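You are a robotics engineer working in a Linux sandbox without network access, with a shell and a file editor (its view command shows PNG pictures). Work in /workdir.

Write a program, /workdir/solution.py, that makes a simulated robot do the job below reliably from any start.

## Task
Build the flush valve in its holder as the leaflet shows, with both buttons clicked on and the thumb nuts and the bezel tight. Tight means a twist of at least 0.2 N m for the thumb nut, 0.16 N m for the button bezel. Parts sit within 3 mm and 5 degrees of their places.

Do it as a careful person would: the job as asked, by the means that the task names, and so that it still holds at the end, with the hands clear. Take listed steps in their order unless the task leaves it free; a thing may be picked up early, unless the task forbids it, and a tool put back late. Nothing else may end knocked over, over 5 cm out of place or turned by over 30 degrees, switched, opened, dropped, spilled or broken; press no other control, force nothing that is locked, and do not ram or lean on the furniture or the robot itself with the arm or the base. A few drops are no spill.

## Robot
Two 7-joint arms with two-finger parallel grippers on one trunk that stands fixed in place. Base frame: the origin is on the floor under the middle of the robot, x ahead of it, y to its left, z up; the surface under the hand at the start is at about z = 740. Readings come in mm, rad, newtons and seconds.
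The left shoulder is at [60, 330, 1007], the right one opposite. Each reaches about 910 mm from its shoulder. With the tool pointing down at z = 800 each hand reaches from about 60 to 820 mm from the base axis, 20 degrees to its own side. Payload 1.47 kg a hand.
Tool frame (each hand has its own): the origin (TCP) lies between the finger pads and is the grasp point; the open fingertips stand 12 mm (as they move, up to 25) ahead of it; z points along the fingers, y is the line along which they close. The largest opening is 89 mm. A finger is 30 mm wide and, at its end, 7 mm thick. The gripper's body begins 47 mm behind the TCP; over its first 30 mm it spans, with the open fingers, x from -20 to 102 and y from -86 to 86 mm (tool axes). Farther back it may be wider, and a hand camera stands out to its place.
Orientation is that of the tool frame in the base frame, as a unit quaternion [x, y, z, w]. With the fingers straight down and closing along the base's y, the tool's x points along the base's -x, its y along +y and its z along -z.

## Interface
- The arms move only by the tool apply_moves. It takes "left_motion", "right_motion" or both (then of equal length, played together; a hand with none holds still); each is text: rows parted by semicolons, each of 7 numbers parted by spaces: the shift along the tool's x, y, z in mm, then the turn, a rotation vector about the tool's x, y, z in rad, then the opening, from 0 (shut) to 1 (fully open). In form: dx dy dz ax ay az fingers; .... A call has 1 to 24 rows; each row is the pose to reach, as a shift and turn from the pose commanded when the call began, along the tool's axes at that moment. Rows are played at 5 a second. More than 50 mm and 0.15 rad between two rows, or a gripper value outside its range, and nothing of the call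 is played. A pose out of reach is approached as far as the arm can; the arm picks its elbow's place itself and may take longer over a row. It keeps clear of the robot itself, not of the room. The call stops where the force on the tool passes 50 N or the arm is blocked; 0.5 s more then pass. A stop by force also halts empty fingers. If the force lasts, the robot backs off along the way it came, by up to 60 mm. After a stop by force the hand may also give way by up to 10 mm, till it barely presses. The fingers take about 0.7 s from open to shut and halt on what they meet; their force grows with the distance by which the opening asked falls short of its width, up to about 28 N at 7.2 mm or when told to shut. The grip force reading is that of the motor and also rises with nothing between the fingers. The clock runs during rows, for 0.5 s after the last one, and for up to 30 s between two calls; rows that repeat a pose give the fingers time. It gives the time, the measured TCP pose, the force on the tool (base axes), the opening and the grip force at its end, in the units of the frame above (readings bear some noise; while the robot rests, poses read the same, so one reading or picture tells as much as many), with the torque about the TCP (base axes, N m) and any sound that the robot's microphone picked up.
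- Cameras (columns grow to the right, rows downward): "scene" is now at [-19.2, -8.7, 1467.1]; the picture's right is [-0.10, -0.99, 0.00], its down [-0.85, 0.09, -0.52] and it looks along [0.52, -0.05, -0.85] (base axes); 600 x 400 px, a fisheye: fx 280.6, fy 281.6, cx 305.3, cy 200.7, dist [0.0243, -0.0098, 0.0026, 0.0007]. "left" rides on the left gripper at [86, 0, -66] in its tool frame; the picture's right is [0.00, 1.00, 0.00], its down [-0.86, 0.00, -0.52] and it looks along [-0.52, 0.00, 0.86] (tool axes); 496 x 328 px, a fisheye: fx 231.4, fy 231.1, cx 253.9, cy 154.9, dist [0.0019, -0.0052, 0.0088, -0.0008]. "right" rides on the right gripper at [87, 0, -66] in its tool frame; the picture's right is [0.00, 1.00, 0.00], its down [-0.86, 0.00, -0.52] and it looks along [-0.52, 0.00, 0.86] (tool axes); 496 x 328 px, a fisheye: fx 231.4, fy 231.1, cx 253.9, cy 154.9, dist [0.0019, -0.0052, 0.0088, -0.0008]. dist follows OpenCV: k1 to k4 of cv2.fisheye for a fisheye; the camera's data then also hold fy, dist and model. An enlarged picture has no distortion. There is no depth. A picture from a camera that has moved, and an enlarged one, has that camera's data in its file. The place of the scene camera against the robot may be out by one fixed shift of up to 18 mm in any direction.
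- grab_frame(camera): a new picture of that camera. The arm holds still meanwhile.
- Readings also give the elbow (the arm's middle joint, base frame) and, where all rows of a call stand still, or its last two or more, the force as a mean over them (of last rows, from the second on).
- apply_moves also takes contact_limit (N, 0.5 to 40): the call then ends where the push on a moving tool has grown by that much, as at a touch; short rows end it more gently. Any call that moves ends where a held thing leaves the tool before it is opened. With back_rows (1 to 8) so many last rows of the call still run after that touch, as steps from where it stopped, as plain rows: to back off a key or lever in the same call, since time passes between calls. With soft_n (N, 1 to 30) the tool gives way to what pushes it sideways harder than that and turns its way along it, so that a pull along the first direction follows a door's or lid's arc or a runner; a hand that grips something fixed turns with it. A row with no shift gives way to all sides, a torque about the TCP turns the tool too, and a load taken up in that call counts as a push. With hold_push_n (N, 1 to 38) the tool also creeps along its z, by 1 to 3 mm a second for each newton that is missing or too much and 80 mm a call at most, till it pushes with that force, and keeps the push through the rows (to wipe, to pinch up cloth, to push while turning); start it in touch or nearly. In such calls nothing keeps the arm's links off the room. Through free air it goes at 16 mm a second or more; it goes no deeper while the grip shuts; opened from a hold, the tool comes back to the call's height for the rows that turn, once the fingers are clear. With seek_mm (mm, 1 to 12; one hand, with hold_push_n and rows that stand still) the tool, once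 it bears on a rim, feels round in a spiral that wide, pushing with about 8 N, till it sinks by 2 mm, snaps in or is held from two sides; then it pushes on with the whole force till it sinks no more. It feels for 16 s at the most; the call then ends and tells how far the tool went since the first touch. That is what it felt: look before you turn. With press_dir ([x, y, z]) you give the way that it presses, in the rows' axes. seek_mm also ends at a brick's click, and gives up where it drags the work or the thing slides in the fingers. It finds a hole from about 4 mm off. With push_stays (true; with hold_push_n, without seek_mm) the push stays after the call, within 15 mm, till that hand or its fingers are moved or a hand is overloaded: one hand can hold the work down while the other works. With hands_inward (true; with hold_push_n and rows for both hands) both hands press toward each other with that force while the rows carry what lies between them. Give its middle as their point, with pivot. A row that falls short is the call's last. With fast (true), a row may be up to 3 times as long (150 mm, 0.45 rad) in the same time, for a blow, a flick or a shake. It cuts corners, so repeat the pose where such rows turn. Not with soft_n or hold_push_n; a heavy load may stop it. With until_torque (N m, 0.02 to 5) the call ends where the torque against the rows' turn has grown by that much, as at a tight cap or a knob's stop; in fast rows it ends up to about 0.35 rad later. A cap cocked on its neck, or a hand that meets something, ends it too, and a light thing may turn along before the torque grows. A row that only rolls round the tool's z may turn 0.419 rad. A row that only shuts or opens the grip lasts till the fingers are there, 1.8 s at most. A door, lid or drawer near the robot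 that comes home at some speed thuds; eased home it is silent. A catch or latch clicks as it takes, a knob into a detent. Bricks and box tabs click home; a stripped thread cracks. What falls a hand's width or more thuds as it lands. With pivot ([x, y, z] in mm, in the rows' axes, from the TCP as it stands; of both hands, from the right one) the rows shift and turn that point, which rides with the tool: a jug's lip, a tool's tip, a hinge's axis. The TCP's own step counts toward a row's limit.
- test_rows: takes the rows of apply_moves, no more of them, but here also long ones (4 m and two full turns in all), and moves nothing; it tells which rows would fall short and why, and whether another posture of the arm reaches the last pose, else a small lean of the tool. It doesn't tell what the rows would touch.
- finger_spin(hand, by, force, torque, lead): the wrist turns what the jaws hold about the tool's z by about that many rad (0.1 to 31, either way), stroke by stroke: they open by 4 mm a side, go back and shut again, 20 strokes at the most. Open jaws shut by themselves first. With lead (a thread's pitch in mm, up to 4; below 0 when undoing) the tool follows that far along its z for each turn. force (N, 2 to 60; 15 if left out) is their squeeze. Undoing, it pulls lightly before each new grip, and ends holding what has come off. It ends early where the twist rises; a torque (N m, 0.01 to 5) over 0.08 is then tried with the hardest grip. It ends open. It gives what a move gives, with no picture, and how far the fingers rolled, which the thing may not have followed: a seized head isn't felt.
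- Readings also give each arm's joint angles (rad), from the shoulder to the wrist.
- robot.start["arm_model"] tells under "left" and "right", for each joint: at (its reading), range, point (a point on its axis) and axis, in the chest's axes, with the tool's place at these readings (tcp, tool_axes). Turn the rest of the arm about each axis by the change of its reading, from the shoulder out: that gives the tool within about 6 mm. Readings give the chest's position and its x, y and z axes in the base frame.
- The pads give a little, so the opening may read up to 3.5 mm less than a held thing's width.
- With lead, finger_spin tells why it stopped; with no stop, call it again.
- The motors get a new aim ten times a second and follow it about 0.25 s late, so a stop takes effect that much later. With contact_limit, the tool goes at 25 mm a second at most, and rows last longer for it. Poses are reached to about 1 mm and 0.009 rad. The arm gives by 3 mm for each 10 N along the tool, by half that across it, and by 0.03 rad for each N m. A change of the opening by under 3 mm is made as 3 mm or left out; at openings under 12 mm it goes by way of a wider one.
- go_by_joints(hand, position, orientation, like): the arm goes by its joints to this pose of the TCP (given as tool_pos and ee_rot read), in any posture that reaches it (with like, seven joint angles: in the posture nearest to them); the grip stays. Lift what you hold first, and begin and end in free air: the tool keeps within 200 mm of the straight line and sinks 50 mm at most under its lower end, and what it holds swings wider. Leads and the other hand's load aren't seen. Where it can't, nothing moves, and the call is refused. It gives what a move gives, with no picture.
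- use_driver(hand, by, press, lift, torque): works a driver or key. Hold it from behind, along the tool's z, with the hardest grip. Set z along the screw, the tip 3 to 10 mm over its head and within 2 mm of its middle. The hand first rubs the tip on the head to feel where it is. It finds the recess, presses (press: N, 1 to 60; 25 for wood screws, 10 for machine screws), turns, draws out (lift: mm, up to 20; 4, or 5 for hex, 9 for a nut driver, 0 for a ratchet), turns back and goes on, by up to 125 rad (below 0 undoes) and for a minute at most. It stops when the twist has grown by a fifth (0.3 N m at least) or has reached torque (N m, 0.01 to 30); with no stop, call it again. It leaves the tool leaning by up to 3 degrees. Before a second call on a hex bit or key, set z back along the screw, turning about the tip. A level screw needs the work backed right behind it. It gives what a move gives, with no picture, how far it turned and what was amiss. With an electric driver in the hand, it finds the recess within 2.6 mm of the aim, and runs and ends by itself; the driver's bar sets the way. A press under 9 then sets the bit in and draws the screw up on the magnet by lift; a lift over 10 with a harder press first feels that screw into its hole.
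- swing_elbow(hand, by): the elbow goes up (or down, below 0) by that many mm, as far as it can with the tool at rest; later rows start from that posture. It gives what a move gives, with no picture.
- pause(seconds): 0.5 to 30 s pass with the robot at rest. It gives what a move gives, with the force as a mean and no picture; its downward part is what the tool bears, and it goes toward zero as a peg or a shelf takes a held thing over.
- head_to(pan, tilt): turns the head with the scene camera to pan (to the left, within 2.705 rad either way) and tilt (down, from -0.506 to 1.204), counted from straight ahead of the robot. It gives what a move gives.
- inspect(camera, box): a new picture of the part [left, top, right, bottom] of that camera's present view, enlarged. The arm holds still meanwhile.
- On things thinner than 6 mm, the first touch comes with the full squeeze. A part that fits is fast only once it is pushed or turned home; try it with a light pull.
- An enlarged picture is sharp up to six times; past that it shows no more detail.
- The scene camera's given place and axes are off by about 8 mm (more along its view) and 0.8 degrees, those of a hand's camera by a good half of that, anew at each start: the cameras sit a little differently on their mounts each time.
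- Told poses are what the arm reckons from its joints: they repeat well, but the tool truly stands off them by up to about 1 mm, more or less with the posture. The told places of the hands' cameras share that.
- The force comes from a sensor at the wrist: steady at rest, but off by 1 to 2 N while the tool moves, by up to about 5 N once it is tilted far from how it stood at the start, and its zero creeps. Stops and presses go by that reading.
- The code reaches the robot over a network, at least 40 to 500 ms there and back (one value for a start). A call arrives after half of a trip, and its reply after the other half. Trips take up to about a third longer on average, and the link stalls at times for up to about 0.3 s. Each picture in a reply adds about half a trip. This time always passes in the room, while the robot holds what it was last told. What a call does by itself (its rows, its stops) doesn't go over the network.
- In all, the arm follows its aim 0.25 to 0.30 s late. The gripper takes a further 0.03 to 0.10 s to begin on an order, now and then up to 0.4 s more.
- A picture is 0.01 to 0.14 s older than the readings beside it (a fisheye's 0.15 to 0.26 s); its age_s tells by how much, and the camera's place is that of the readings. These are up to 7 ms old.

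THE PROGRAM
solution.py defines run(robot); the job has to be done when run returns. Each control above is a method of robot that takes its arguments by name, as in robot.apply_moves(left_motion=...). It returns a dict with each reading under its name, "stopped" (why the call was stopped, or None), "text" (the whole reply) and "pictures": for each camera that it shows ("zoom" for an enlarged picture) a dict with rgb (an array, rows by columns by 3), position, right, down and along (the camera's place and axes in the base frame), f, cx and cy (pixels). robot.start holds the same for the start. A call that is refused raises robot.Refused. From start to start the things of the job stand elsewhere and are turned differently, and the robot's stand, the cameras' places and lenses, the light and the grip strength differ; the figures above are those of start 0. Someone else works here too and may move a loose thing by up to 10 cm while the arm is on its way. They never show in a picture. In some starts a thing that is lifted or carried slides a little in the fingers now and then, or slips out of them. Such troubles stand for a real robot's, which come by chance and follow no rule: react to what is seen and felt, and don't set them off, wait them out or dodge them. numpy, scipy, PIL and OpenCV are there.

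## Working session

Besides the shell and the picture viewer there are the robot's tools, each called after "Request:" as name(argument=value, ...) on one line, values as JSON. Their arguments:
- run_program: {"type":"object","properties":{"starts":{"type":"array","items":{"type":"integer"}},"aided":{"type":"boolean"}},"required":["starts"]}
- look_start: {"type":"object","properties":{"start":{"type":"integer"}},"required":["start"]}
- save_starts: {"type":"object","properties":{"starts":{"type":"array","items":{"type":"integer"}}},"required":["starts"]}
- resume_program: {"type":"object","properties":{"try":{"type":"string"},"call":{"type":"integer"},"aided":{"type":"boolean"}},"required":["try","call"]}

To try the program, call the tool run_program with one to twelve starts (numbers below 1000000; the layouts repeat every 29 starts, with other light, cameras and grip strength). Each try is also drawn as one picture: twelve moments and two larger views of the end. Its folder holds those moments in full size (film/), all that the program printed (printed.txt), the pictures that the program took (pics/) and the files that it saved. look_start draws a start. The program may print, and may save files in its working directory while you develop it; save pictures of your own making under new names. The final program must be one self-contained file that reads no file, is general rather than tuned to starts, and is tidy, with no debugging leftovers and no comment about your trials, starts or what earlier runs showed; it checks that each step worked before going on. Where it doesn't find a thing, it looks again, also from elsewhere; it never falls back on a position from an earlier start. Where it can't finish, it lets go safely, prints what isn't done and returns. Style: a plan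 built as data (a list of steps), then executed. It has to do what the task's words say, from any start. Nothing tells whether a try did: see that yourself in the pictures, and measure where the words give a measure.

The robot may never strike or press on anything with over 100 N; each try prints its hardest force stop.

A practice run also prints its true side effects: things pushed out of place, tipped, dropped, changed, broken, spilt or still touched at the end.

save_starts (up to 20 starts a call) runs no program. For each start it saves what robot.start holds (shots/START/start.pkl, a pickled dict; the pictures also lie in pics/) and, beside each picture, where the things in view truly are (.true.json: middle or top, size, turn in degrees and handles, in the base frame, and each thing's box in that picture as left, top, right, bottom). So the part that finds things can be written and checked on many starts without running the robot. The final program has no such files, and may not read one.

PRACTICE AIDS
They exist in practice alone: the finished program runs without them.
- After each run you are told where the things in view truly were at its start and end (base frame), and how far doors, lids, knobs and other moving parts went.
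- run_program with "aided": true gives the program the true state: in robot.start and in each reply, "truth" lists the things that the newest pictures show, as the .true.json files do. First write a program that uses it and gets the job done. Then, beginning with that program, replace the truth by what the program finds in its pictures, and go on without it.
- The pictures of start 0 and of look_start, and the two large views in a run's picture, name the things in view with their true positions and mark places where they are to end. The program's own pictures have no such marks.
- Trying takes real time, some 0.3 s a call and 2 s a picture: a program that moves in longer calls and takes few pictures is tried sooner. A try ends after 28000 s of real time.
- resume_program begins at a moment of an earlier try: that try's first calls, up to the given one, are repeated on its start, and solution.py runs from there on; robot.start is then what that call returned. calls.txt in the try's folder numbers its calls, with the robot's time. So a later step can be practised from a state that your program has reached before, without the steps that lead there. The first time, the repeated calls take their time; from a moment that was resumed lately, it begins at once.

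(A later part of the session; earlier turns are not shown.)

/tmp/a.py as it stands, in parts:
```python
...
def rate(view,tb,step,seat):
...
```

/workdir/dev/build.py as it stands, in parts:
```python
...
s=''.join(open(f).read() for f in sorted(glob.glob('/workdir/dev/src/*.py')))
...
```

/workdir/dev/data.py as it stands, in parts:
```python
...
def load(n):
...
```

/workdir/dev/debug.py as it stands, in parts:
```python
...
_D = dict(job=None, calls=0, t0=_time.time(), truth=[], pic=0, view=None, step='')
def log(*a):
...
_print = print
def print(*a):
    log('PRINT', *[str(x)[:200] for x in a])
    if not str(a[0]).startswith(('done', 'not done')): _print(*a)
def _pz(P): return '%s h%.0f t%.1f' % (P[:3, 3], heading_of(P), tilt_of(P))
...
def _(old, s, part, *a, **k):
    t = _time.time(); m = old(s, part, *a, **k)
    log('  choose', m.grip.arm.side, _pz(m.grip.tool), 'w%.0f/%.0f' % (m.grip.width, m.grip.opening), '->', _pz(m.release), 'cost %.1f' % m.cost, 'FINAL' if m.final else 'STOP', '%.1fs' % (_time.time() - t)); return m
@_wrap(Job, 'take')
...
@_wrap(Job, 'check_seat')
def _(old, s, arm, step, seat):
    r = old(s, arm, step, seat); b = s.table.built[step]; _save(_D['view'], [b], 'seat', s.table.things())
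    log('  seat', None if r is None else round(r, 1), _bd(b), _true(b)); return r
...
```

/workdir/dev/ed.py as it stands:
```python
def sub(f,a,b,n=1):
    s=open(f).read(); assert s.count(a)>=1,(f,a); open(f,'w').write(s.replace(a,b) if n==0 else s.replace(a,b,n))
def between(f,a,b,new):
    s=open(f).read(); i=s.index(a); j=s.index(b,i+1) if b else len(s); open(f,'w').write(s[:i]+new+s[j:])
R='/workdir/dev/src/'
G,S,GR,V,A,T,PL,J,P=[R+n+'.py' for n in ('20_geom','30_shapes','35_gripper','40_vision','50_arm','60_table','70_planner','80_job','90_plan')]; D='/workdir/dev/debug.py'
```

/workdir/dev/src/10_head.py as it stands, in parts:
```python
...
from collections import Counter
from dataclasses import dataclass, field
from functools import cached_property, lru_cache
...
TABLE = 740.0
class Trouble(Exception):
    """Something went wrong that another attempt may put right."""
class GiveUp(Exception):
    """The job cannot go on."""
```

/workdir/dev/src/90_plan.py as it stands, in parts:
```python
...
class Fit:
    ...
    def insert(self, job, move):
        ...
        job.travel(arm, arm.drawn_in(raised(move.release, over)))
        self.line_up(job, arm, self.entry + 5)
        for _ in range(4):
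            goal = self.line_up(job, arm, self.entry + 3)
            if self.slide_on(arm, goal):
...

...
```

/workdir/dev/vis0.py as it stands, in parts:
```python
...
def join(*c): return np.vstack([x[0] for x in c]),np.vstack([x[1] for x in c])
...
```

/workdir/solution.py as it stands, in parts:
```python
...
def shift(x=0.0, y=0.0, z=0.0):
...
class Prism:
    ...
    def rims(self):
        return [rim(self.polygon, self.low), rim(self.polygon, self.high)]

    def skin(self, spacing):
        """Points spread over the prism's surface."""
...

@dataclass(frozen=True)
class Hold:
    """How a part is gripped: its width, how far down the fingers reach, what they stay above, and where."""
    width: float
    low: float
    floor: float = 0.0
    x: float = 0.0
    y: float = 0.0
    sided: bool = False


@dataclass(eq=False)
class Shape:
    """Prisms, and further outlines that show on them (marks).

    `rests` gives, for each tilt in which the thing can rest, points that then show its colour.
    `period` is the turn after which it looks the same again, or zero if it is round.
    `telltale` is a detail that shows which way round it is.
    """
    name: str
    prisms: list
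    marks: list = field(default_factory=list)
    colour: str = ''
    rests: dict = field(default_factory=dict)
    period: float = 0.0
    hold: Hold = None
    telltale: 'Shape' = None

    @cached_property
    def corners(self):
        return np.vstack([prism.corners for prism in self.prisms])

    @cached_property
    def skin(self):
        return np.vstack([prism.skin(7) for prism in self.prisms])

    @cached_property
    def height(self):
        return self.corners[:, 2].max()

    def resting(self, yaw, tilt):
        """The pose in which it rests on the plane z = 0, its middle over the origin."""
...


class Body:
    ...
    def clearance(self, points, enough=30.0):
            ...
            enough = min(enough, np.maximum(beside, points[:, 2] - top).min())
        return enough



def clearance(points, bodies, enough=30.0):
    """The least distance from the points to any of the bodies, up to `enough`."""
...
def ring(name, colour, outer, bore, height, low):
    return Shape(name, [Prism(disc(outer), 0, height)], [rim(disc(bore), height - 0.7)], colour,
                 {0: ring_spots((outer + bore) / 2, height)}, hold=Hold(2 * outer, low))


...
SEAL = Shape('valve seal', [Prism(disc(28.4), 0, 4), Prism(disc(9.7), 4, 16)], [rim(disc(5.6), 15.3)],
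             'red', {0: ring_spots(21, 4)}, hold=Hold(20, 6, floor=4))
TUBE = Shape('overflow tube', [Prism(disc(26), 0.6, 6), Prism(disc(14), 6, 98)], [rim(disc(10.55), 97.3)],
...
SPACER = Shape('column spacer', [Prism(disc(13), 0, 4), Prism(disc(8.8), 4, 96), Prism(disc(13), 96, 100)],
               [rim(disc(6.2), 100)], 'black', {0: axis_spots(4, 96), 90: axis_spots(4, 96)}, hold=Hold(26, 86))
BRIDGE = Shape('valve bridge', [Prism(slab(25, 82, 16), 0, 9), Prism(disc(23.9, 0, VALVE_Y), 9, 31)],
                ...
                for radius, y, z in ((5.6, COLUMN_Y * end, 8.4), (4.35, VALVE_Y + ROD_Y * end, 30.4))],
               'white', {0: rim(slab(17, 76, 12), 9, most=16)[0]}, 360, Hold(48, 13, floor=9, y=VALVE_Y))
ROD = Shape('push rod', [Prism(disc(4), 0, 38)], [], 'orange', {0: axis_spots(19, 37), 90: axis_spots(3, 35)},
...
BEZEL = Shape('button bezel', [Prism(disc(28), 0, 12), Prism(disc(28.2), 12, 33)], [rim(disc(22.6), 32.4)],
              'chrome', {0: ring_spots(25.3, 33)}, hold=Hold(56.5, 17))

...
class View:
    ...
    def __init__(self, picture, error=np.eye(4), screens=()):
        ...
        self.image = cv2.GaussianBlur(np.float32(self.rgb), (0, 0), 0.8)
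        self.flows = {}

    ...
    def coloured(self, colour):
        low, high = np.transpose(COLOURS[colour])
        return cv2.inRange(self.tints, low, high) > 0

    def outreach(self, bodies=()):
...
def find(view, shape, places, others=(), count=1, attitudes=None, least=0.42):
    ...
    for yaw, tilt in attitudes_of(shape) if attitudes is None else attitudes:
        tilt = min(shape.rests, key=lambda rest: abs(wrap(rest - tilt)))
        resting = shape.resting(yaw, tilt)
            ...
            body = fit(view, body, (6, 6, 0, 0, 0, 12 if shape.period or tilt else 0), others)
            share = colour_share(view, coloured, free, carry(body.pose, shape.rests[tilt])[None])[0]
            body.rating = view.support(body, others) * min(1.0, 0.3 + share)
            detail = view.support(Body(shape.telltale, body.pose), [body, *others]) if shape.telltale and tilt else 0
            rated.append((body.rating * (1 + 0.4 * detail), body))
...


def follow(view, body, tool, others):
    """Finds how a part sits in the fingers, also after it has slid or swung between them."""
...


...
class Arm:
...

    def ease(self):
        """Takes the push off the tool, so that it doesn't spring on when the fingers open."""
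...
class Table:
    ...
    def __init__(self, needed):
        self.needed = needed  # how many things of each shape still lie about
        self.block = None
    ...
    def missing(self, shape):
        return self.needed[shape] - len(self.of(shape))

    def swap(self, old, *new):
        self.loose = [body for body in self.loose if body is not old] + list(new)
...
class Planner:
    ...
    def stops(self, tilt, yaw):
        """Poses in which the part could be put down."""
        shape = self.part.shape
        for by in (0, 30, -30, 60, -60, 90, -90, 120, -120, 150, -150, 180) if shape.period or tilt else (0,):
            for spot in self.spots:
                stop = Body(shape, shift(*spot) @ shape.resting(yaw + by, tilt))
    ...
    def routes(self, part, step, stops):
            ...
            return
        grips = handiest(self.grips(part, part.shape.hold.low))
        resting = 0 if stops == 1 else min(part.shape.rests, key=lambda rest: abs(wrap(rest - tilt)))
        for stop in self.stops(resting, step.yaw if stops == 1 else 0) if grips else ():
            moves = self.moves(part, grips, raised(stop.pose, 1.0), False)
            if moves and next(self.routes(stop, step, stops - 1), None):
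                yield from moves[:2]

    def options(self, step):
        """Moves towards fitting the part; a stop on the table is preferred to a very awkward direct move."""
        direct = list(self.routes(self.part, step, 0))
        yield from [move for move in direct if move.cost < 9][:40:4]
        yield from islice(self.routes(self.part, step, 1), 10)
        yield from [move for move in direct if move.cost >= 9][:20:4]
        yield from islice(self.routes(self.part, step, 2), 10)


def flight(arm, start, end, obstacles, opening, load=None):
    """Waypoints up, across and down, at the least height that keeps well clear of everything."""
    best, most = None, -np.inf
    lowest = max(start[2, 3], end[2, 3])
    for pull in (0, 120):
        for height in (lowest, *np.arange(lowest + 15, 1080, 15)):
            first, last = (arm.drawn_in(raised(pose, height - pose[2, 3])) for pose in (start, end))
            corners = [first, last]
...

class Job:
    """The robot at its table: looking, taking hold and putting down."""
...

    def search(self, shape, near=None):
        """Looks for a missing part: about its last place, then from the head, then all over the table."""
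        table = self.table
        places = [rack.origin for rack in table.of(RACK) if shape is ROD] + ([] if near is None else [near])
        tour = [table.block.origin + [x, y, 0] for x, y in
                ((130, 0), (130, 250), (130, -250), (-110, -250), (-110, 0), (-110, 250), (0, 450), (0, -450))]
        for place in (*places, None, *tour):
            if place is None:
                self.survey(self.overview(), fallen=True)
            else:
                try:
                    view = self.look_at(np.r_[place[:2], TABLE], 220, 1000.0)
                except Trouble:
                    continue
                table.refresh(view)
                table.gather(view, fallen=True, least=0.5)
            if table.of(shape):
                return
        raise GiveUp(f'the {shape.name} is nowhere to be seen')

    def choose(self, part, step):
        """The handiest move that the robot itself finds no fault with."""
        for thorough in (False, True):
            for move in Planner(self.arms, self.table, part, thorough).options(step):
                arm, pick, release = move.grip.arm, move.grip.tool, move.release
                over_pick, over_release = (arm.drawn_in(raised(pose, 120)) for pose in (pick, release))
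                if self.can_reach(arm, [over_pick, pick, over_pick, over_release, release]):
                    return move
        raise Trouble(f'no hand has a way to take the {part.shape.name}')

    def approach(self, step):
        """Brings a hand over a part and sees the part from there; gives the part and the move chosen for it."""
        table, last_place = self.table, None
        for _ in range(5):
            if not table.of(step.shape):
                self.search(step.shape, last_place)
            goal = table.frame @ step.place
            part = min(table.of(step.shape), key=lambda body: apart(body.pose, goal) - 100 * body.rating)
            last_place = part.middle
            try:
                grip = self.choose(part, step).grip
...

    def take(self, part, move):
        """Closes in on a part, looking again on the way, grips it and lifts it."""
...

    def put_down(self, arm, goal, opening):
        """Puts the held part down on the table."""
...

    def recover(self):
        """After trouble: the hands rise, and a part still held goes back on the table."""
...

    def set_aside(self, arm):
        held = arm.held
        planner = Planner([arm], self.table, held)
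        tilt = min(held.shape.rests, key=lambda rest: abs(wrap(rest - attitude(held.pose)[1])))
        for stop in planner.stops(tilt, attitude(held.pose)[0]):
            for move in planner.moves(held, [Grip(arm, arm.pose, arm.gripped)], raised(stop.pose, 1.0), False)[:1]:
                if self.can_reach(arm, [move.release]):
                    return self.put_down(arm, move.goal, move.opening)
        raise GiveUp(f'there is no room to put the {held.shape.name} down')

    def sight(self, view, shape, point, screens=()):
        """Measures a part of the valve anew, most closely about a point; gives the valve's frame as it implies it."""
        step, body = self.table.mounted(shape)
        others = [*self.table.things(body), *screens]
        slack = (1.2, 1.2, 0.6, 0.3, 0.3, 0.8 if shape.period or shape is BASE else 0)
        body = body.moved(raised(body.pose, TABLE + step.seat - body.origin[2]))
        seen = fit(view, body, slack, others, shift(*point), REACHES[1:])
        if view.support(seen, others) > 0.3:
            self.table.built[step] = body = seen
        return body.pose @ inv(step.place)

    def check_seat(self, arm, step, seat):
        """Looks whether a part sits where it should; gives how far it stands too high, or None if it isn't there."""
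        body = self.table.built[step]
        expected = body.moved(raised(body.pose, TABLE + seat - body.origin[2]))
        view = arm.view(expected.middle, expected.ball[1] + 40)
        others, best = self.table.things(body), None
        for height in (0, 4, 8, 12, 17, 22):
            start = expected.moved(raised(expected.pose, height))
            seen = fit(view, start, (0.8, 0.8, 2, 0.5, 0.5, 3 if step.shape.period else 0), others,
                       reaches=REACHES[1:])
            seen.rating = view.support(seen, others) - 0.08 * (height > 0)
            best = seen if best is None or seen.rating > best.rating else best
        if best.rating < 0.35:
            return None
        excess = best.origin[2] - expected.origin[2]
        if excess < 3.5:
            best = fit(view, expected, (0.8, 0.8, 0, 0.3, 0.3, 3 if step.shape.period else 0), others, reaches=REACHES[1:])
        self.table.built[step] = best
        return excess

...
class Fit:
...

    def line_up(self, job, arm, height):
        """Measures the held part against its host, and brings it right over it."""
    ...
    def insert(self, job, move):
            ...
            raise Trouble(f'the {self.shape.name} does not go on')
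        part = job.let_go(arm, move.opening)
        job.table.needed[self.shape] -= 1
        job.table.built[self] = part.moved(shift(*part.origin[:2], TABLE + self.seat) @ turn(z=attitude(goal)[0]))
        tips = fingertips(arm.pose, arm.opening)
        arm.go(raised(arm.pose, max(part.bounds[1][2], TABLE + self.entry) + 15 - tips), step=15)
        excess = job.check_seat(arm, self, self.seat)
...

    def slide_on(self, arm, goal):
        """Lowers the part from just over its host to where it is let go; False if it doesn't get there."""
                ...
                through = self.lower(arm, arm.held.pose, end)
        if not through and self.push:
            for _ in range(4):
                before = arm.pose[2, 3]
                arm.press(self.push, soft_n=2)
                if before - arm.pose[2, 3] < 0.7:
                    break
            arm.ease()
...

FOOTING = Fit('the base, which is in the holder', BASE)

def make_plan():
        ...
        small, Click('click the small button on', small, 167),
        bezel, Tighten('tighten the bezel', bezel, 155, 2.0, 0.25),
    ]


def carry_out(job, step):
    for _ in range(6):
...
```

View /tmp/t.png

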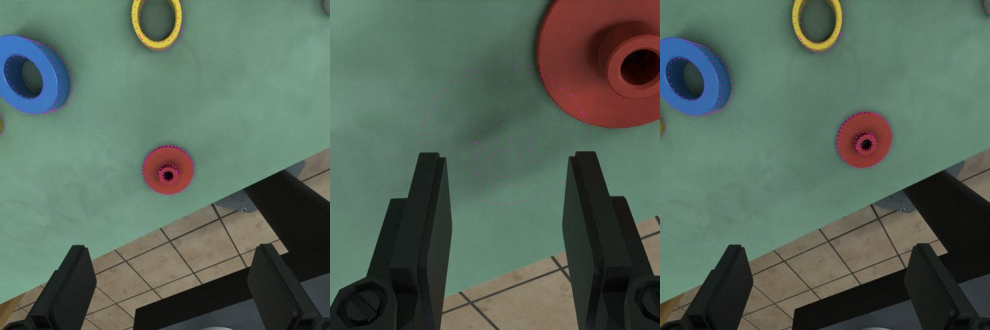

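```bash
cd /workdir; python - <<'E'
exec(open('/workdir/dev/ed.py').read())
sub('/workdir/dev/src/10_head.py',"from dataclasses","from copy import copy\nfrom dataclasses")
between(G,'    """How a part is gripped','    x: float = 0.0','''    """How the fingers handle a part; heights count from its underside."""
    width: float
    low: float             # how far down they reach to grip it
    straddle: float = 0.0  # their opening for pushing it down
    floor: float = 0.0     # the top of a flange beneath them
''')
sub(G,"    sided: bool = False\n","    sided: bool = False    # whether it can only be gripped along its axes\n")
sub(G,"        return enough\n\n\n\ndef clearance","        return enough\n\n\ndef clearance")
sub(S,"hold=Hold(2 * outer, low))","hold=Hold(2 * outer, low, 2 * bore + 2))")
sub(S,"Hold(20, 6, floor=4)","Hold(20, 6, 26, floor=4)")
sub(S,"Hold(26, 86)","Hold(26, 86, 14)")
sub(S,"Hold(48, 13, floor=9","Hold(48, 13, 54, floor=9")
sub(S,"Hold(56.5, 17)","Hold(56.5, 17, 47)")
sub(T,'''    def swap(self, old''','''    def next_for(self, step):
        """The part to use for a step: near its place, and surely what it seems."""
        goal = self.frame @ step.place
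        return min(self.of(step.shape), key=lambda body: apart(body.pose, goal) - 100 * body.rating, default=None)

    def swap(self, old''')
between(PL,"        grips = handiest(self.grips(part, part.shape.hold.low))\n","def flight(",'''        grips = handiest(self.grips(part, part.shape.hold.low))
        for stop in self.stops(0 if stops == 1 else tilt, step.yaw if stops == 1 else 0) if grips else ():
            moves = self.moves(part, grips, raised(stop.pose, 1.0), False)
            if moves and next(self.routes(stop, step, stops - 1), None):
                yield from moves[:2]

    def options(self, step):
        """Moves towards fitting the part; a stop on the table is preferred to a very awkward direct move."""
        direct = list(self.routes(self.part, step, 0))
        yield from [move for move in direct if move.cost < 9][:40:4]
        yield from islice(self.routes(self.part, step, 1), 10)
        yield from [move for move in direct if move.cost >= 9][:20:4]
        yield from islice(self.routes(self.part, step, 2), 10)

    def shunts(self, grips=None):
        """Moves that only take the part to a roomy place."""
        grips = grips or handiest(self.grips(self.part, self.part.shape.hold.low))
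        yaw, tilt = attitude(self.part.pose)
        for stop in self.stops(tilt, yaw) if grips else ():
            yield from self.moves(self.part, grips, raised(stop.pose, 1.0), False)[:2]


''')
sub(PL,'''        shape = self.part.shape
        for by in''','''        shape = self.part.shape
        tilt = shape.rest_near(tilt)
        for by in''')
sub(G,"    def resting(self, yaw","    def rest_near(self, tilt):\n        return min(self.rests, key=lambda rest: abs(wrap(rest - tilt)))\n\n    def resting(self, yaw")
sub(V,"tilt = min(shape.rests, key=lambda rest: abs(wrap(rest - tilt)))","tilt = shape.rest_near(tilt)")
between(J,"    def search(self","    def take(self",'''    def search(self, shape, near=None):
        """Looks for a missing part: about its last place, then from the head, then all over the table."""
        table = self.table
        places = [rack.origin for rack in table.of(RACK) if shape is ROD] + ([] if near is None else [near])
        tour = [table.block.origin + [x, y, 0] for x, y in
                ((130, 0), (130, 250), (130, -250), (-110, -250), (-110, 0), (-110, 250), (0, 450), (0, -450))]
        for place in (*places, None, *tour):
            if place is None:
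                self.survey(self.overview(), fallen=True)
            else:
                try:
                    view = self.look_at(np.r_[place[:2], TABLE], 220, 1000.0)
                except Trouble:
                    continue
                table.refresh(view)
                table.gather(view, fallen=True, least=0.5)
            if not table.missing(shape):
                return
        if not table.of(shape):
            raise GiveUp(f'the {shape.name} is nowhere to be seen')

    def choose(self, part, step=None):
        """The handiest move for a step, or else out of the way, that the robot itself finds no fault with."""
        for thorough in (False, True):
            planner = Planner(self.arms, self.table, part, thorough)
            for move in planner.options(step) if step else islice(planner.shunts(), 12):
                arm, pick, release = move.grip.arm, move.grip.tool, move.release
                over_pick, over_release = (arm.drawn_in(raised(pose, 120)) for pose in (pick, release))
                if self.can_reach(arm, [over_pick, pick, over_pick, over_release, release]):
                    return move
        return None

    def approach(self, part, step=None):
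        """Brings a hand over a part; gives the part as seen from there, or None if it is somewhere else."""
        move = self.choose(part, step)
        if move:
            arm = move.grip.arm
            self.travel(arm, arm.drawn_in(raised(move.grip.tool, 120)), WIDEST)
        seen = self.table.refresh(arm.view(part.middle, 150) if move else self.look_at(part.middle, 150), part)
        return seen if seen and norm(seen.middle - part.middle) < 25 else None

    def fetch(self, step):
        """Takes up a part for a step; gives the move that was chosen for it."""
        table, last_place = self.table, None
        for _ in range(6):
            if table.missing(step.shape):
                self.search(step.shape, last_place)
            part = table.next_for(step)
            last_place = part.middle
            part = self.approach(part, step)
            move = part and self.choose(part, step)
            if move:
                self.take(part, move)
                return move
            if part:
                beside = [other for other in table.loose if other.shape.hold and 0 < apart(other.pose, part.pose) < 150]
                if not any(map(self.shunt, sorted(beside, key=lambda other: apart(other.pose, part.pose)))):
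                    raise Trouble(f'no hand has a way to take the {part.shape.name}')
        raise Trouble(f'the {step.shape.name} is not found where it seemed to be')

    def shunt(self, part):
        """Moves a part to a roomy place; False if no hand can."""
        if part not in self.table.loose or not self.choose(part):
            return False
        part = self.approach(part)
        move = part and self.choose(part)
        if move:
            self.take(part, move)
            self.put_down(move)
        return True

''')
between(J,"    def put_down(self","    def recover(",'''    def put_down(self, move):
        """Puts the held part down on the table."""
        arm, goal = move.grip.arm, move.goal
        self.travel(arm, arm.drawn_in(raised(goal @ inv(arm.load.pose), 50)))
        self.weigh_up(arm, arm.view(arm.held.middle, 1.2 * arm.held.ball[1] + 20))
        tool = self.tool_for(arm, goal)
        arm.go(raised(tool, 8))
        arm.feel(raised(tool, -1.0), force=4, step=1.5)
        part = self.let_go(arm, move.opening)
        self.table.loose.append(part.moved(shift(*part.middle[:2], TABLE) @ part.shape.resting(*attitude(goal))))
        arm.go(raised(arm.pose, 50), step=20)

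''')
between(J,"    def set_aside(self",None,'''    def set_aside(self, arm):
        for move in islice(Planner([arm], self.table, arm.held).shunts([Grip(arm, arm.pose, arm.gripped)]), 20):
            if self.can_reach(arm, [move.release]):
                return self.put_down(move)
        raise GiveUp(f'there is no room to put the {arm.load.shape.name} down')

    def sight(self, view, shape, point, screens=()):
        """Measures a part of the valve anew, most closely about a point; gives the valve's frame as it implies it."""
        step, body = self.table.mounted(shape)
        others = [*self.table.things(body), *screens]
        slack = (1.2, 1.2, 0.6, 0.3, 0.3, 0.8 if shape.period or shape is BASE else 0)
        seen = fit(view, body, slack, others, shift(*point), REACHES[1:])
        if view.support(seen, others) > 0.3:
            change = seen.pose @ inv(body.pose)
            level = shift(*carry(change, point)[:2]) @ turn(z=attitude(change)[0]) @ shift(*-point[:2])
            self.table.built[step] = body = body.moved(level @ body.pose)
        return body.pose @ inv(step.place)

    def check_seat(self, step, seat, arm=None):
        """Gives how far a part stands above its seat, or None if it isn't there.

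        The arm looks from where it is; if that doesn't show the part, a hand looks from elsewhere.
        """
        table, shape = self.table, step.shape
        expected = step.body(table.frame, seat)
        others = table.things(table.built.get(step))
        yaw_slack = 3 if shape.period else 0
        for winding in (None, -60, 60)[arm is None:]:
            radius = expected.ball[1] + 40
            view = (arm.view(expected.middle, radius) if winding is None else
                    self.look_at(expected.middle, radius, expected.bounds[1][2] + 85, winding=winding))
            tried = []
            for height in (0, -4, -8, *range(4, int(min(step.entry - seat, 50)), 4)):
                start = expected.moved(raised(expected.pose, height))
                body = fit(view, start, (0.8, 0.8, 2, 0.5, 0.5, yaw_slack), others, reaches=REACHES[1:])
                tried.append((rate(view, body, others) - 0.06 * bool(height), body))
            rating, body = max(tried, key=lambda entry: entry[0])
            if rating > 0.65:
                excess = body.origin[2] - expected.origin[2]
                if abs(excess) < SEATED:
                    body = fit(view, expected, (0.8, 0.8, 0, 0, 0, yaw_slack), others, reaches=REACHES[1:])
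                table.built[step] = body
                return excess
        table.built.pop(step, None)
        return None

    def hover(self, step, tool_height, opening, headings):
        """Brings the handiest hand upright over a part of the valve; gives the arm and its working pose."""
        part = self.table.built[step]
        options = [(arm, tool_pose((*part.origin[:2], TABLE + tool_height), heading))
                   for arm in self.arms for heading in headings]
        options = [(abs(arm.winding(tool)) / 30 - min(arm.spare(tool), 40) / 4 + apart(arm.pose, tool) / 200, arm, tool)
                   for arm, tool in options if arm.spare(tool) > 2 and abs(arm.winding(tool)) < 140
                   and clearance(arm.skin(tool, opening), self.table.obstacles(part)) > -1]
        for _, arm, tool in sorted(options, key=lambda option: option[0])[:6]:
            over = raised(tool, TABLE + step.clear + tip_of(opening) - tool[2, 3])
            if self.can_reach(arm, [over, tool]):
                self.travel(arm, over, opening)
                if self.check_seat(step, step.seat, arm) is None:
                    raise Trouble(f'the {part.shape.name} is not where it was put')
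                centring = shift(*(self.table.built[step].origin - part.origin)[:2])
                self.travel(arm, centring @ over, opening)
                return arm, centring @ tool
        raise Trouble(f'no hand reaches the {part.shape.name} upright')

    @staticmethod
    def leave(arm, step):
        """Lifts the open fingers clear of a part of the valve."""
        arm.go(raised(arm.pose, TABLE + step.clear - fingertips(arm.pose, arm.opening)), step=15)

    def push_down(self, step, seat, force):
        """Pushes a part of the valve down with the fingertips; gives the arm, which ends just above it."""
        hold, yaw = step.shape.hold, attitude(self.table.frame)[0]
        height = seat + (hold.floor or step.shape.height) + tip_of(hold.straddle)
        headings = yaw + step.yaw + np.arange(0, 360, 180 if hold.sided else 30) + 90 * (not hold.straddle)
        arm, tool = self.hover(step, height, max(hold.straddle, 40 * (not hold.straddle)), headings)
        arm.jaws(hold.straddle)
        arm.feel(raised(tool, -3), force=3)
        arm.shove(force)
        self.leave(arm, step)
        arm.jaws(max(hold.straddle, 40))
        return arm
''')
sub(J,"class Job:","SEATED = 3.5  # how far off its seat a part may seem to be\n\n\nclass Job:")
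sub(A,"    def ease(self):",'''    def shove(self, force):
        """Pushes along the fingers until nothing gives any more."""
        for _ in range(5):
            before = self.pose[2, 3]
            self.press(force, soft_n=2)
            if before - self.pose[2, 3] < 0.7:
                break
        self.ease()

    def ease(self):''')
sub(V,'''            share = colour_share(view, coloured, free, carry(body.pose, shape.rests[tilt])[None])[0]
            body.rating = view.support(body, others) * min(1.0, 0.3 + share)
''','''            body.rating = rate(view, body, others, free)
''')
sub(V,"def follow(view",'''def rate(view, body, others, free=None):
    """How well the picture bears out a body, by its edges and its colour."""
    spots = carry(body.pose, body.shape.rests[body.shape.rest_near(attitude(body.pose)[1])])
    share = colour_share(view, view.coloured(body.shape.colour), view.outreach() if free is None else free, spots[None])
    return view.support(body, others) * min(1.0, 0.35 + share[0])


def follow(view''')
sub(V,'''        low, high = np.transpose(COLOURS[colour])
        return cv2.inRange(self.tints, low, high) > 0
''','''        if colour not in self.masks:
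            self.masks[colour] = cv2.inRange(self.tints, *np.transpose(COLOURS[colour])) > 0
        return self.masks[colour]
''')
sub(V,"self.flows = {}","self.flows, self.masks = {}, {}")
between(P,"@dataclass(frozen=True)\nclass Fit:","    def line_up(",'''@dataclass(frozen=True)
class MakeRoom:
    """Moves aside, while that can still be done, the parts that the growing valve would hem in."""
    name: str
    fits: tuple

    def hemmed_in(self, job):
        future = copy(job.table)
        future.built = dict(future.built)
        for step in self.fits:
            part = future.next_for(step)
            if part and not any(Planner(job.arms, future, part).grips(part, part.shape.hold.low)):
                yield part
            future.swap(part)
            future.built[step] = step.body(future.frame, step.seat)

    def do(self, job):
        for _ in range(4):
            if not any(map(job.shunt, self.hemmed_in(job))):
                break


@dataclass(frozen=True)
class Fit:
    """Puts a part on its host. Heights are those of the part's underside above the table."""
    name: str
    shape: Shape
    host: Shape = None
    y: float = 0.0
    entry: float = 0.0    # where it first meets what is already built
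    seat: float = 0.0     # where it comes to rest
    drop: float = 1.5     # how far above its seat it is let go
    yaw: float = 0.0
    low: float = None     # how far down the fingers reach, if less far than usual
    square: bool = False  # whether the hand has to be upright
    push: float = 0.0     # the force that a push fit takes

    @property
    def place(self):
        return shift(0, self.y, self.seat) @ turn(z=self.yaw)

    @property
    def clear(self):
        """A height at which the fingertips are clear of the part and its host."""
        return max(self.seat + self.shape.height, self.entry) + 15

    def body(self, frame, seat):
        return Body(self.shape, raised(frame @ self.place, seat - self.seat))

    def do(self, job):
        """A part that has gone missing may have fallen onto its seat, so that is looked at first."""
        excess = job.check_seat(self, self.seat) if job.table.missing(self.shape) or self in job.table.built else None
        if excess is None:
            excess = job.check_seat(self, self.seat, self.bring(job))
        if excess is not None and excess > SEATED:
            excess = job.check_seat(self, self.seat, job.push_down(self, self.seat, self.push or 10))
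        if excess is None or excess > SEATED:
            raise Trouble(f'the {self.shape.name} is not on its seat')

    def bring(self, job):
        for _ in range(4):
            move = job.fetch(self)
            if move.final:
                self.insert(job, move)
                return move.grip.arm
            job.put_down(move)
        raise Trouble(f'the {self.shape.name} cannot be brought within reach')

''')
between(P,"        part = job.let_go(arm, move.opening)\n","    def slide_on(",'''        job.let_go(arm, move.opening)
        job.table.built[self] = self.body(job.table.frame, self.seat)
        job.leave(arm, self)

''')
between(P,"        if not through and self.push:\n","@dataclass(frozen=True)\nclass Finish",'''        if not through and self.push:
            arm.shove(self.push)
        return through or arm.held.origin[2] < TABLE + end + 2.5


''')
between(P,"@dataclass(frozen=True)\nclass Finish","FOOTING = ",'''@dataclass(frozen=True)
class Click:
    """Presses a button home with the shut fingertips."""
    name: str
    fit: Fit
    seat: float

    def do(self, job):
        if self.fit not in job.table.built:
            self.fit.do(job)
        heard = len(job.link.sounds)
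        arm = job.push_down(self.fit, self.seat, 38)
        if job.check_seat(self.fit, self.seat, arm) is None or not any('snap' in sound for sound in job.link.sounds[heard:]):
            raise Trouble(f'the {self.fit.shape.name} has not clicked')


@dataclass(frozen=True)
class Tighten:
    name: str
    fit: Fit
    seat: float
    lead: float
    torque: float

    def do(self, job):
        if self.fit not in job.table.built:
            self.fit.do(job)
        hold = self.fit.shape.hold
        height = self.seat + max(hold.low, 4) + tip_of(hold.width)
        arm, tool = job.hover(self.fit, height, hold.width + 8, range(0, 360, 30))
        if not arm.feel(tool):
            raise Trouble(f'the fingers touched something beside the {self.fit.shape.name}')
        firm = 0
        for _ in range(9):
            arm.go(shift(*tool[:3, 3] - arm.pose[:3, 3]) @ arm.pose)
            reply = job.link.call('finger_spin', hand=arm.side, by=12.6, lead=self.lead, torque=self.torque)
            arm.aim, arm.asked = arm.pose, arm.opening
            firm = firm + 1 if 'torque asked' in (reply['stopped'] or '') else 0
            if firm == 2:
                break
        job.leave(arm, self.fit)
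        excess = job.check_seat(self.fit, self.seat, arm)
        if firm < 2 or excess is None or excess > SEATED:
            raise Trouble(f'the {self.fit.shape.name} is not tight on its seat')


''')
sub(P,"    return [\n        Survey('find the holder and the parts'),\n","    steps = [\n")
sub(P,"2.0, 0.25),\n    ]\n","2.0, 0.25),\n    ]\n    fits = tuple(step for step in steps if isinstance(step, Fit))\n    return [Survey('find the holder and the parts'), MakeRoom('make room about the holder', fits), *steps]\n")
sub(T,"        self.needed = needed  # how many things of each shape still lie about","        self.needed = needed  # how many things of each shape there are")
sub(T,"return self.needed[shape] - len(self.of(shape))","return self.needed[shape] - sum(body.shape is shape for body in (*self.loose, *self.built.values()))")
sub(D,"def _(old, s, arm, step, seat):\n    r = old(s, arm, step, seat); b = s.table.built[step];","def _(old, s, step, seat, arm=None):\n    r = old(s, step, seat, arm); b = s.table.built.get(step) or step.body(s.table.frame, seat); b.rating = rate(_D['view'], b, s.table.things(b));")
sub(D,"    log('  choose', m.grip","    if m is None: log('PRINT no move', part.shape.name); return m\n    log('  choose', m.grip")
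E
grep -n "approach\|needed" dev/src/*.py dev/debug.py | cut -c1-150; python dev/build.py; python -m pyflakes solution.py 2>/dev/null | head
```

```text
dev/src/60_table.py:11:    def __init__(self, needed):
dev/src/60_table.py:12:        self.needed = needed  # how many things of each shape there are
dev/src/60_table.py:37:        return self.needed[shape] - sum(body.shape is shape for body in (*self.loose, *self.built.values()))
dev/src/80_job.py:11:    def __init__(self, robot, needed):
dev/src/80_job.py:14:        self.table = Table(needed)
dev/src/80_job.py:126:    def approach(self, part, step=None):
dev/src/80_job.py:143:            part = self.approach(part, step)
dev/src/80_job.py:158:        part = self.approach(part)
dev/debug.py:60:    log('survey', [(b.shape.name, int(b.origin[0]), int(b.origin[1]), round(b.rating, 2)) for b in s.table.loose if b.rating < 0.6], '
dev/debug.py:103:                clutter=[c.shape.prisms[0].polygon for c in t.clutter], open=None if t.open is None else (np.packbits(t.open), t.open
dev/debug.py:107:    t = Table(Counter({_SHAPES[k]: v for k, v in S['needed'].items()})); plan = [FOOTING] + make_plan()
dev/debug.py:116:def _init(self, robot, needed):
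dev/debug.py:120:    _Job(self, robot, needed); _D['job'] = self
1931 lines
```

```bash
cd /workdir; python - <<'E'
exec(open('/workdir/dev/ed.py').read())
sub(S,"Hold(20, 6, 26, floor=4)","Hold(20, 6, 13, floor=4)")
sub(S,"Hold(48, 13, 54, floor=9","Hold(48, 13, floor=9")
between(J,"        hold, yaw = step.shape.hold, attitude(self.table.frame)[0]",None,'''        hold = step.shape.hold
        height = seat + step.shape.height + tip_of(hold.straddle)
        headings = attitude(self.table.frame)[0] + np.arange(0, 360, 180 if hold.sided else 30)
        arm, tool = self.hover(step, height, hold.straddle or 40, headings)
        arm.jaws(hold.straddle)
        arm.feel(raised(tool, -3), force=3)
        arm.shove(force)
        self.leave(arm, step)
        arm.jaws(hold.straddle or 40)
        return arm
''')
sub(P,'''        """A part that has gone missing may have fallen onto its seat, so that is looked at first."""
        excess = job.check_seat(self, self.seat) if job.table.missing(self.shape) or self in job.table.built else None
''','''        excess = job.check_seat(self, self.seat) if self in job.table.built else None
''')
sub(P,'''            if move.final:
                self.insert(job, move)
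                return move.grip.arm
            job.put_down(move)
''','''            if not move.final:
                job.put_down(move)
                continue
            arm = move.grip.arm
            try:
                self.insert(job, move)
            finally:
                # Even a part that slipped from the fingers may have fallen onto its seat.
                if arm.load is None:
                    job.table.built[self] = self.body(job.table.frame, self.seat)
            job.leave(arm, self)
            return arm
''')
sub(P,'''        job.table.built[self] = self.body(job.table.frame, self.seat)
        job.leave(arm, self)

    def slide_on''','''
    def slide_on''')
sub(P,"        self.line_up(job, arm, self.entry + 5)\n","        self.line_up(job, arm, self.entry + 5)\n        job.link.sounds.clear()\n")
sub(P,"        heard = len(job.link.sounds)\n","")
sub(P,"        if job.check_seat(self.fit, self.seat, arm) is None or not any('snap' in sound for sound in job.link.sounds[heard:]):","        if job.check_seat(self.fit, self.seat, arm) is None or 'snap' not in ' '.join(job.link.sounds):")
sub(D,"    if not str(a[0]).startswith(('done', 'not done')): _print(*a)","    if str(a[0]).startswith('stopped'): _print(*a)")
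E
python dev/build.py
```

```text
1936 lines
```

Request:
run_program(starts=[1,3,4,5,9,13], aided=true)

```text
start 1: the program ran to its end; ended at 1276 s after 673 calls; force stops 0; side effects: none; picture: runs/030_start1/film.png
truly, at the start (base frame, mm): valve seal middle [526.0, 300.0, 748.0], turned -134.0 degrees; overflow tube middle [783.0, 192.0, 789.0], turned 77.0 degrees; large float middle [670.0, 257.0, 753.0], turned 144.0 degrees; float collar middle [751.0, 389.0, 747.0], turned 13.0 degrees; small float middle [586.0, 411.0, 751.0], turned 132.0 degrees; float collar middle [479.0, 396.0, 747.0], turned -159.0 degrees; column spacer middle [447.0, -70.0, 790.0], turned -84.0 degrees; push rod middle [565.0, -166.0, 763.0], turned -90.0 degrees; column spacer middle [700.0, 73.0, 790.0], turned 35.0 degrees; push rod middle [565.0, -214.0, 763.0], turned -90.0 degrees; valve bridge middle [461.0, 165.0, 755.0], turned 32.0 degrees; thumb nut middle [496.0, -140.0, 747.0], turned -173.0 degrees; thumb nut middle [683.0, -293.0, 747.0], turned -156.0 degrees; small flush button middle [703.0, -116.0, 749.0], turned 86.0 degrees; large flush button middle [556.0, -313.0, 752.0], turned 172.0 degrees; button bezel middle [525.0, -55.0, 756.0], turned 163.0 degrees
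truly, at the end (base frame, mm): valve seal middle [595.0, 99.0, 790.0], turned -160.0 degrees; overflow tube middle [595.0, 99.0, 835.0], turned 60.0 degrees; large float middle [594.0, 99.0, 805.0], turned 135.0 degrees; float collar middle [595.0, 99.0, 862.0], turned -15.0 degrees; small float middle [595.0, 99.0, 844.0], turned 104.0 degrees; float collar middle [595.0, 99.0, 825.0], turned 169.0 degrees; column spacer middle [596.0, 27.0, 826.0], turned -78.0 degrees; push rod middle [422.0, 50.0, 744.0], turned -133.0 degrees; column spacer middle [595.0, 162.0, 826.0], turned 48.0 degrees; push rod middle [565.0, -214.0, 763.0], turned -90.0 degrees; valve bridge middle [595.0, 95.0, 891.0], turned -90.0 degrees; thumb nut middle [595.0, 161.0, 892.0], turned 170.0 degrees; thumb nut middle [595.0, 27.0, 892.0], turned -154.0 degrees; small flush button middle [703.0, -116.0, 749.0], turned 86.0 degrees; large flush button middle [556.0, -313.0, 752.0], turned 172.0 degrees; button bezel middle [525.0, -55.0, 756.0], turned 163.0 degrees
stopped: it went wrong too often

start 3: the program ran to its end; ended at 1456 s after 809 calls; force stops 0; side effects: none; picture: runs/030_start3/film.png
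truly, at the start (base frame, mm): valve seal middle [428.0, 431.0, 748.0], turned 40.0 degrees; overflow tube middle [660.0, 176.0, 789.0], turned 142.0 degrees; large float middle [561.0, 539.0, 753.0], turned 163.0 degrees; float collar middle [423.0, 113.0, 747.0], turned 140.0 degrees; small float middle [602.0, 428.0, 751.0], turned 108.0 degrees; float collar middle [627.0, 265.0, 747.0], turned -5.0 degrees; column spacer middle [795.0, -112.0, 790.0], turned -12.0 degrees; push rod middle [515.0, -116.0, 763.0], turned -90.0 degrees; column spacer middle [690.0, 64.0, 790.0], turned 80.0 degrees; push rod middle [515.0, -164.0, 763.0], turned -90.0 degrees; valve bridge middle [430.0, 258.0, 755.0], turned -90.0 degrees; thumb nut middle [735.0, -255.0, 747.0], turned 47.0 degrees; thumb nut middle [365.0, 204.0, 747.0], turned -45.0 degrees; small flush button middle [396.0, -81.0, 749.0], turned 152.0 degrees; large flush button middle [587.0, -2.0, 752.0], turned 21.0 degrees; button bezel middle [509.0, -245.0, 756.0], turned -175.0 degrees
truly, at the end (base frame, mm): valve seal middle [544.0, 151.0, 790.0], turned -4.0 degrees; overflow tube middle [545.0, 151.0, 835.0], turned 139.0 degrees; large float middle [545.0, 151.0, 805.0], turned 117.0 degrees; float collar middle [545.0, 151.0, 825.0], turned 142.0 degrees; small float middle [545.0, 151.0, 844.0], turned 80.0 degrees; float collar middle [545.0, 150.0, 862.0], turned -14.0 degrees; column spacer middle [545.0, 79.0, 826.0], turned 46.0 degrees; push rod middle [545.0, 163.0, 907.0], turned -61.0 degrees; column spacer middle [544.0, 213.0, 826.0], turned 109.0 degrees; push rod middle [380.0, 73.0, 744.0], turned -159.0 degrees; valve bridge middle [545.0, 146.0, 891.0], turned -90.0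 degrees; thumb nut middle [546.0, 78.0, 892.0], turned 63.0 degrees; thumb nut middle [544.0, 212.0, 892.0], turned -86.0 degrees; small flush button middle [396.0, -81.0, 749.0], turned 152.0 degrees; large flush button middle [587.0, -2.0, 752.0], turned 21.0 degrees; button bezel middle [509.0, -245.0, 756.0], turned -175.0 degrees
stopped: it went wrong too often

start 4: the program ran to its end; ended at 1179 s after 636 calls; force stops 0; side effects: none; picture: runs/030_start4/film.png
truly, at the start (base frame, mm): valve seal middle [582.0, 289.0, 748.0], turned -54.0 degrees; overflow tube middle [479.0, 427.0, 789.0], turned -122.0 degrees; large float middle [677.0, 400.0, 753.0], turned -38.0 degrees; float collar middle [439.0, 288.0, 747.0], turned -69.0 degrees; small float middle [530.0, 181.0, 751.0], turned 74.0 degrees; float collar middle [665.0, 281.0, 747.0], turned 6.0 degrees; column spacer middle [455.0, -289.0, 790.0], turned -123.0 degrees; push rod middle [565.0, -216.0, 763.0], turned -90.0 degrees; column spacer middle [718.0, -53.0, 790.0], turned 148.0 degrees; push rod middle [565.0, -264.0, 763.0], turned -90.0 degrees; valve bridge middle [482.0, 35.0, 755.0], turned 72.0 degrees; thumb nut middle [518.0, -84.0, 747.0], turned -163.0 degrees; thumb nut middle [644.0, 167.0, 747.0], turned -87.0 degrees; small flush button middle [524.0, -411.0, 749.0], turned -146.0 degrees; large flush button middle [590.0, -84.0, 752.0], turned -107.0 degrees; button bezel middle [710.0, -139.0, 756.0], turned -60.0 degrees
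truly, at the end (base frame, mm): valve seal middle [594.0, 51.0, 790.0], turned -80.0 degrees; overflow tube middle [594.0, 51.0, 835.0], turned -165.0 degrees; large float middle [593.0, 51.0, 805.0], turned -68.0 degrees; float collar middle [593.0, 51.0, 862.0], turned -81.0 degrees; small float middle [593.0, 51.0, 844.0], turned 46.0 degrees; float collar middle [594.0, 51.0, 825.0], turned -25.0 degrees; column spacer middle [594.0, -21.0, 826.0], turned -99.0 degrees; push rod middle [594.0, 63.0, 907.0], turned -75.0 degrees; column spacer middle [594.0, 113.0, 826.0], turned 162.0 degrees; push rod middle [595.0, 38.0, 907.0], turned -29.0 degrees; valve bridge middle [594.0, 46.0, 891.0], turned -90.0 degrees; thumb nut middle [594.0, -21.0, 892.0], turned 156.0 degrees; thumb nut middle [594.0, 113.0, 892.0], turned -65.0 degrees; small flush button middle [524.0, -411.0, 749.0], turned -146.0 degrees; large flush button middle [590.0, -84.0, 752.0], turned -107.0 degrees; button bezel middle [435.0, 18.0, 756.0], turned -31.0 degrees
stopped: it went wrong too often

start 5: the program ran to its end; ended at 342 s after 250 calls; force stops 1, the hardest at 60 N; side effects: flush float big is still touched; flush collar1 is still touched; picture: runs/030_start5/film.png
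truly, at the start (base frame, mm): valve seal middle [531.0, 480.0, 748.0], turned 168.0 degrees; overflow tube middle [494.0, 259.0, 789.0], turned -74.0 degrees; large float middle [413.0, 441.0, 753.0], turned 0.0 degrees; float collar middle [632.0, 472.0, 747.0], turned 88.0 degrees; small float middle [606.0, 348.0, 751.0], turned 124.0 degrees; float collar middle [759.0, 368.0, 747.0], turned 62.0 degrees; column spacer middle [506.0, -106.0, 790.0], turned -65.0 degrees; push rod middle [565.0, -166.0, 763.0], turned -90.0 degrees; column spacer middle [656.0, -251.0, 790.0], turned 121.0 degrees; push rod middle [565.0, -214.0, 763.0], turned -90.0 degrees; valve bridge middle [466.0, 55.0, 755.0], turned -62.0 degrees; thumb nut middle [831.0, -113.0, 747.0], turned -80.0 degrees; thumb nut middle [731.0, 215.0, 747.0], turned -119.0 degrees; small flush button middle [511.0, -266.0, 749.0], turned 20.0 degrees; large flush button middle [454.0, -235.0, 752.0], turned -82.0 degrees; button bezel middle [728.0, 12.0, 756.0], turned -116.0 degrees
truly, at the end (base frame, mm): valve seal middle [594.0, 99.0, 790.0], turned 84.0 degrees; overflow tube middle [302.0, 401.0, 1088.0], turned -98.0 degrees; large float middle [293.0, 398.0, 1059.0], turned -52.0 degrees; float collar middle [632.0, 472.0, 747.0], turned 88.0 degrees; small float middle [606.0, 348.0, 751.0], turned 124.0 degrees; float collar middle [302.0, 401.0, 1088.0], turned 22.0 degrees; column spacer middle [506.0, -106.0, 790.0], turned -65.0 degrees; push rod middle [565.0, -166.0, 763.0], turned -90.0 degrees; column spacer middle [656.0, -251.0, 790.0], turned 121.0 degrees; push rod middle [565.0, -214.0, 763.0], turned -90.0 degrees; valve bridge middle [466.0, 55.0, 755.0], turned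 -62.0 degrees; thumb nut middle [831.0, -113.0, 747.0], turned -80.0 degrees; thumb nut middle [731.0, 215.0, 747.0], turned -119.0 degrees; small flush button middle [511.0, -266.0, 749.0], turned 20.0 degrees; large flush button middle [454.0, -235.0, 752.0], turned -82.0 degrees; button bezel middle [728.0, 12.0, 756.0], turned -116.0 degrees
stopped: the left arm was stopped on its way

start 9: the program ran to its end; ended at 812 s after 554 calls; force stops 0; side effects: none; picture: runs/030_start9/film.png
truly, at the start (base frame, mm): valve seal middle [648.0, 303.0, 748.0], turned -4.0 degrees; overflow tube middle [761.0, 305.0, 789.0], turned 140.0 degrees; large float middle [554.0, 406.0, 753.0], turned 100.0 degrees; float collar middle [779.0, 152.0, 747.0], turned 134.0 degrees; small float middle [796.0, 396.0, 751.0], turned 87.0 degrees; float collar middle [726.0, 580.0, 747.0], turned -104.0 degrees; column spacer middle [731.0, -125.0, 790.0], turned -145.0 degrees; column spacer middle [697.0, -21.0, 790.0], turned 12.0 degrees; valve bridge middle [554.0, 96.0, 755.0], turned -169.0 degrees; thumb nut middle [555.0, -8.0, 747.0], turned -14.0 degrees; thumb nut middle [572.0, 232.0, 747.0], turned -98.0 degrees; small flush button middle [871.0, -78.0, 749.0], turned -169.0 degrees; large flush button middle [569.0, -140.0, 752.0], turned -82.0 degrees; button bezel middle [720.0, -286.0, 756.0], turned 88.0 degrees; valve base middle [695.0, 145.0, 822.0], turned -90.0 degrees
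truly, at the end (base frame, mm): valve seal middle [695.0, 149.0, 790.0], turned -22.0 degrees; overflow tube middle [696.0, 149.0, 835.0], turned 123.0 degrees; large float middle [697.0, 149.0, 805.0], turned 70.0 degrees; float collar middle [695.0, 148.0, 862.0], turned 116.0 degrees; small float middle [695.0, 149.0, 844.0], turned 55.0 degrees; float collar middle [695.0, 148.0, 825.0], turned -149.0 degrees; column spacer middle [760.0, -66.0, 790.0], turned -150.0 degrees; push rod middle [665.0, -116.0, 763.0], turned -90.0 degrees; column spacer middle [696.0, 211.0, 826.0], turned 36.0 degrees; push rod middle [665.0, -164.0, 763.0], turned -90.0 degrees; valve bridge middle [554.0, 96.0, 755.0], turned -169.0 degrees; thumb nut middle [555.0, -8.0, 747.0], turned -14.0 degrees; thumb nut middle [572.0, 232.0, 747.0], turned -98.0 degrees; small flush button middle [871.0, -78.0, 749.0], turned -169.0 degrees; large flush button middle [569.0, -140.0, 752.0], turned -82.0 degrees; button bezel middle [720.0, -286.0, 756.0], turned 88.0 degrees
stopped: it went wrong too often

start 13: the program ran to its end; ended at 1478 s after 865 calls; force stops 0; side effects: none; picture: runs/030_start13/film.png
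truly, at the start (base frame, mm): valve seal middle [508.0, 57.0, 748.0], turned -106.0 degrees; overflow tube middle [578.0, 333.0, 789.0], turned 82.0 degrees; large float middle [516.0, 144.0, 753.0], turned 170.0 degrees; float collar middle [708.0, -8.0, 747.0], turned 60.0 degrees; small float middle [600.0, 94.0, 751.0], turned 131.0 degrees; float collar middle [611.0, 241.0, 747.0], turned 16.0 degrees; column spacer middle [689.0, -117.0, 790.0], turned 76.0 degrees; push rod middle [565.0, -316.0, 763.0], turned -90.0 degrees; column spacer middle [793.0, -255.0, 790.0], turned 17.0 degrees; push rod middle [565.0, -364.0, 763.0], turned -90.0 degrees; valve bridge middle [427.0, 10.0, 755.0], turned -92.0 degrees; thumb nut middle [559.0, -242.0, 747.0], turned 150.0 degrees; thumb nut middle [598.0, -431.0, 747.0], turned 54.0 degrees; small flush button middle [720.0, -213.0, 749.0], turned 114.0 degrees; large flush button middle [592.0, -186.0, 752.0], turned 92.0 degrees; button bezel middle [507.0, -411.0, 756.0], turned 110.0 degrees
truly, at the end (base frame, mm): valve seal middle [595.0, -50.0, 790.0], turned -108.0 degrees; overflow tube middle [596.0, -50.0, 835.0], turned 52.0 degrees; large float middle [596.0, -49.0, 805.0], turned 157.0 degrees; float collar middle [596.0, -49.0, 826.0], turned 76.0 degrees; small float middle [597.0, -49.0, 844.0], turned 100.0 degrees; float collar middle [597.0, -49.0, 863.0], turned 29.0 degrees; column spacer middle [595.0, 12.0, 826.0], turned 97.0 degrees; push rod middle [596.0, -38.0, 907.0], turned -59.0 degrees; column spacer middle [596.0, -122.0, 826.0], turned 28.0 degrees; push rod middle [596.0, -62.0, 907.0], turned -16.0 degrees; valve bridge middle [596.0, -55.0, 891.0], turned -89.0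 degrees; thumb nut middle [595.0, 12.0, 892.0], turned 153.0 degrees; thumb nut middle [596.0, -122.0, 892.0], turned 58.0 degrees; small flush button middle [596.0, -38.0, 919.0], turned -87.0 degrees; large flush button middle [596.0, -59.0, 919.0], turned -90.0 degrees; button bezel middle [596.0, -50.0, 912.0], turned 156.0 degrees
```

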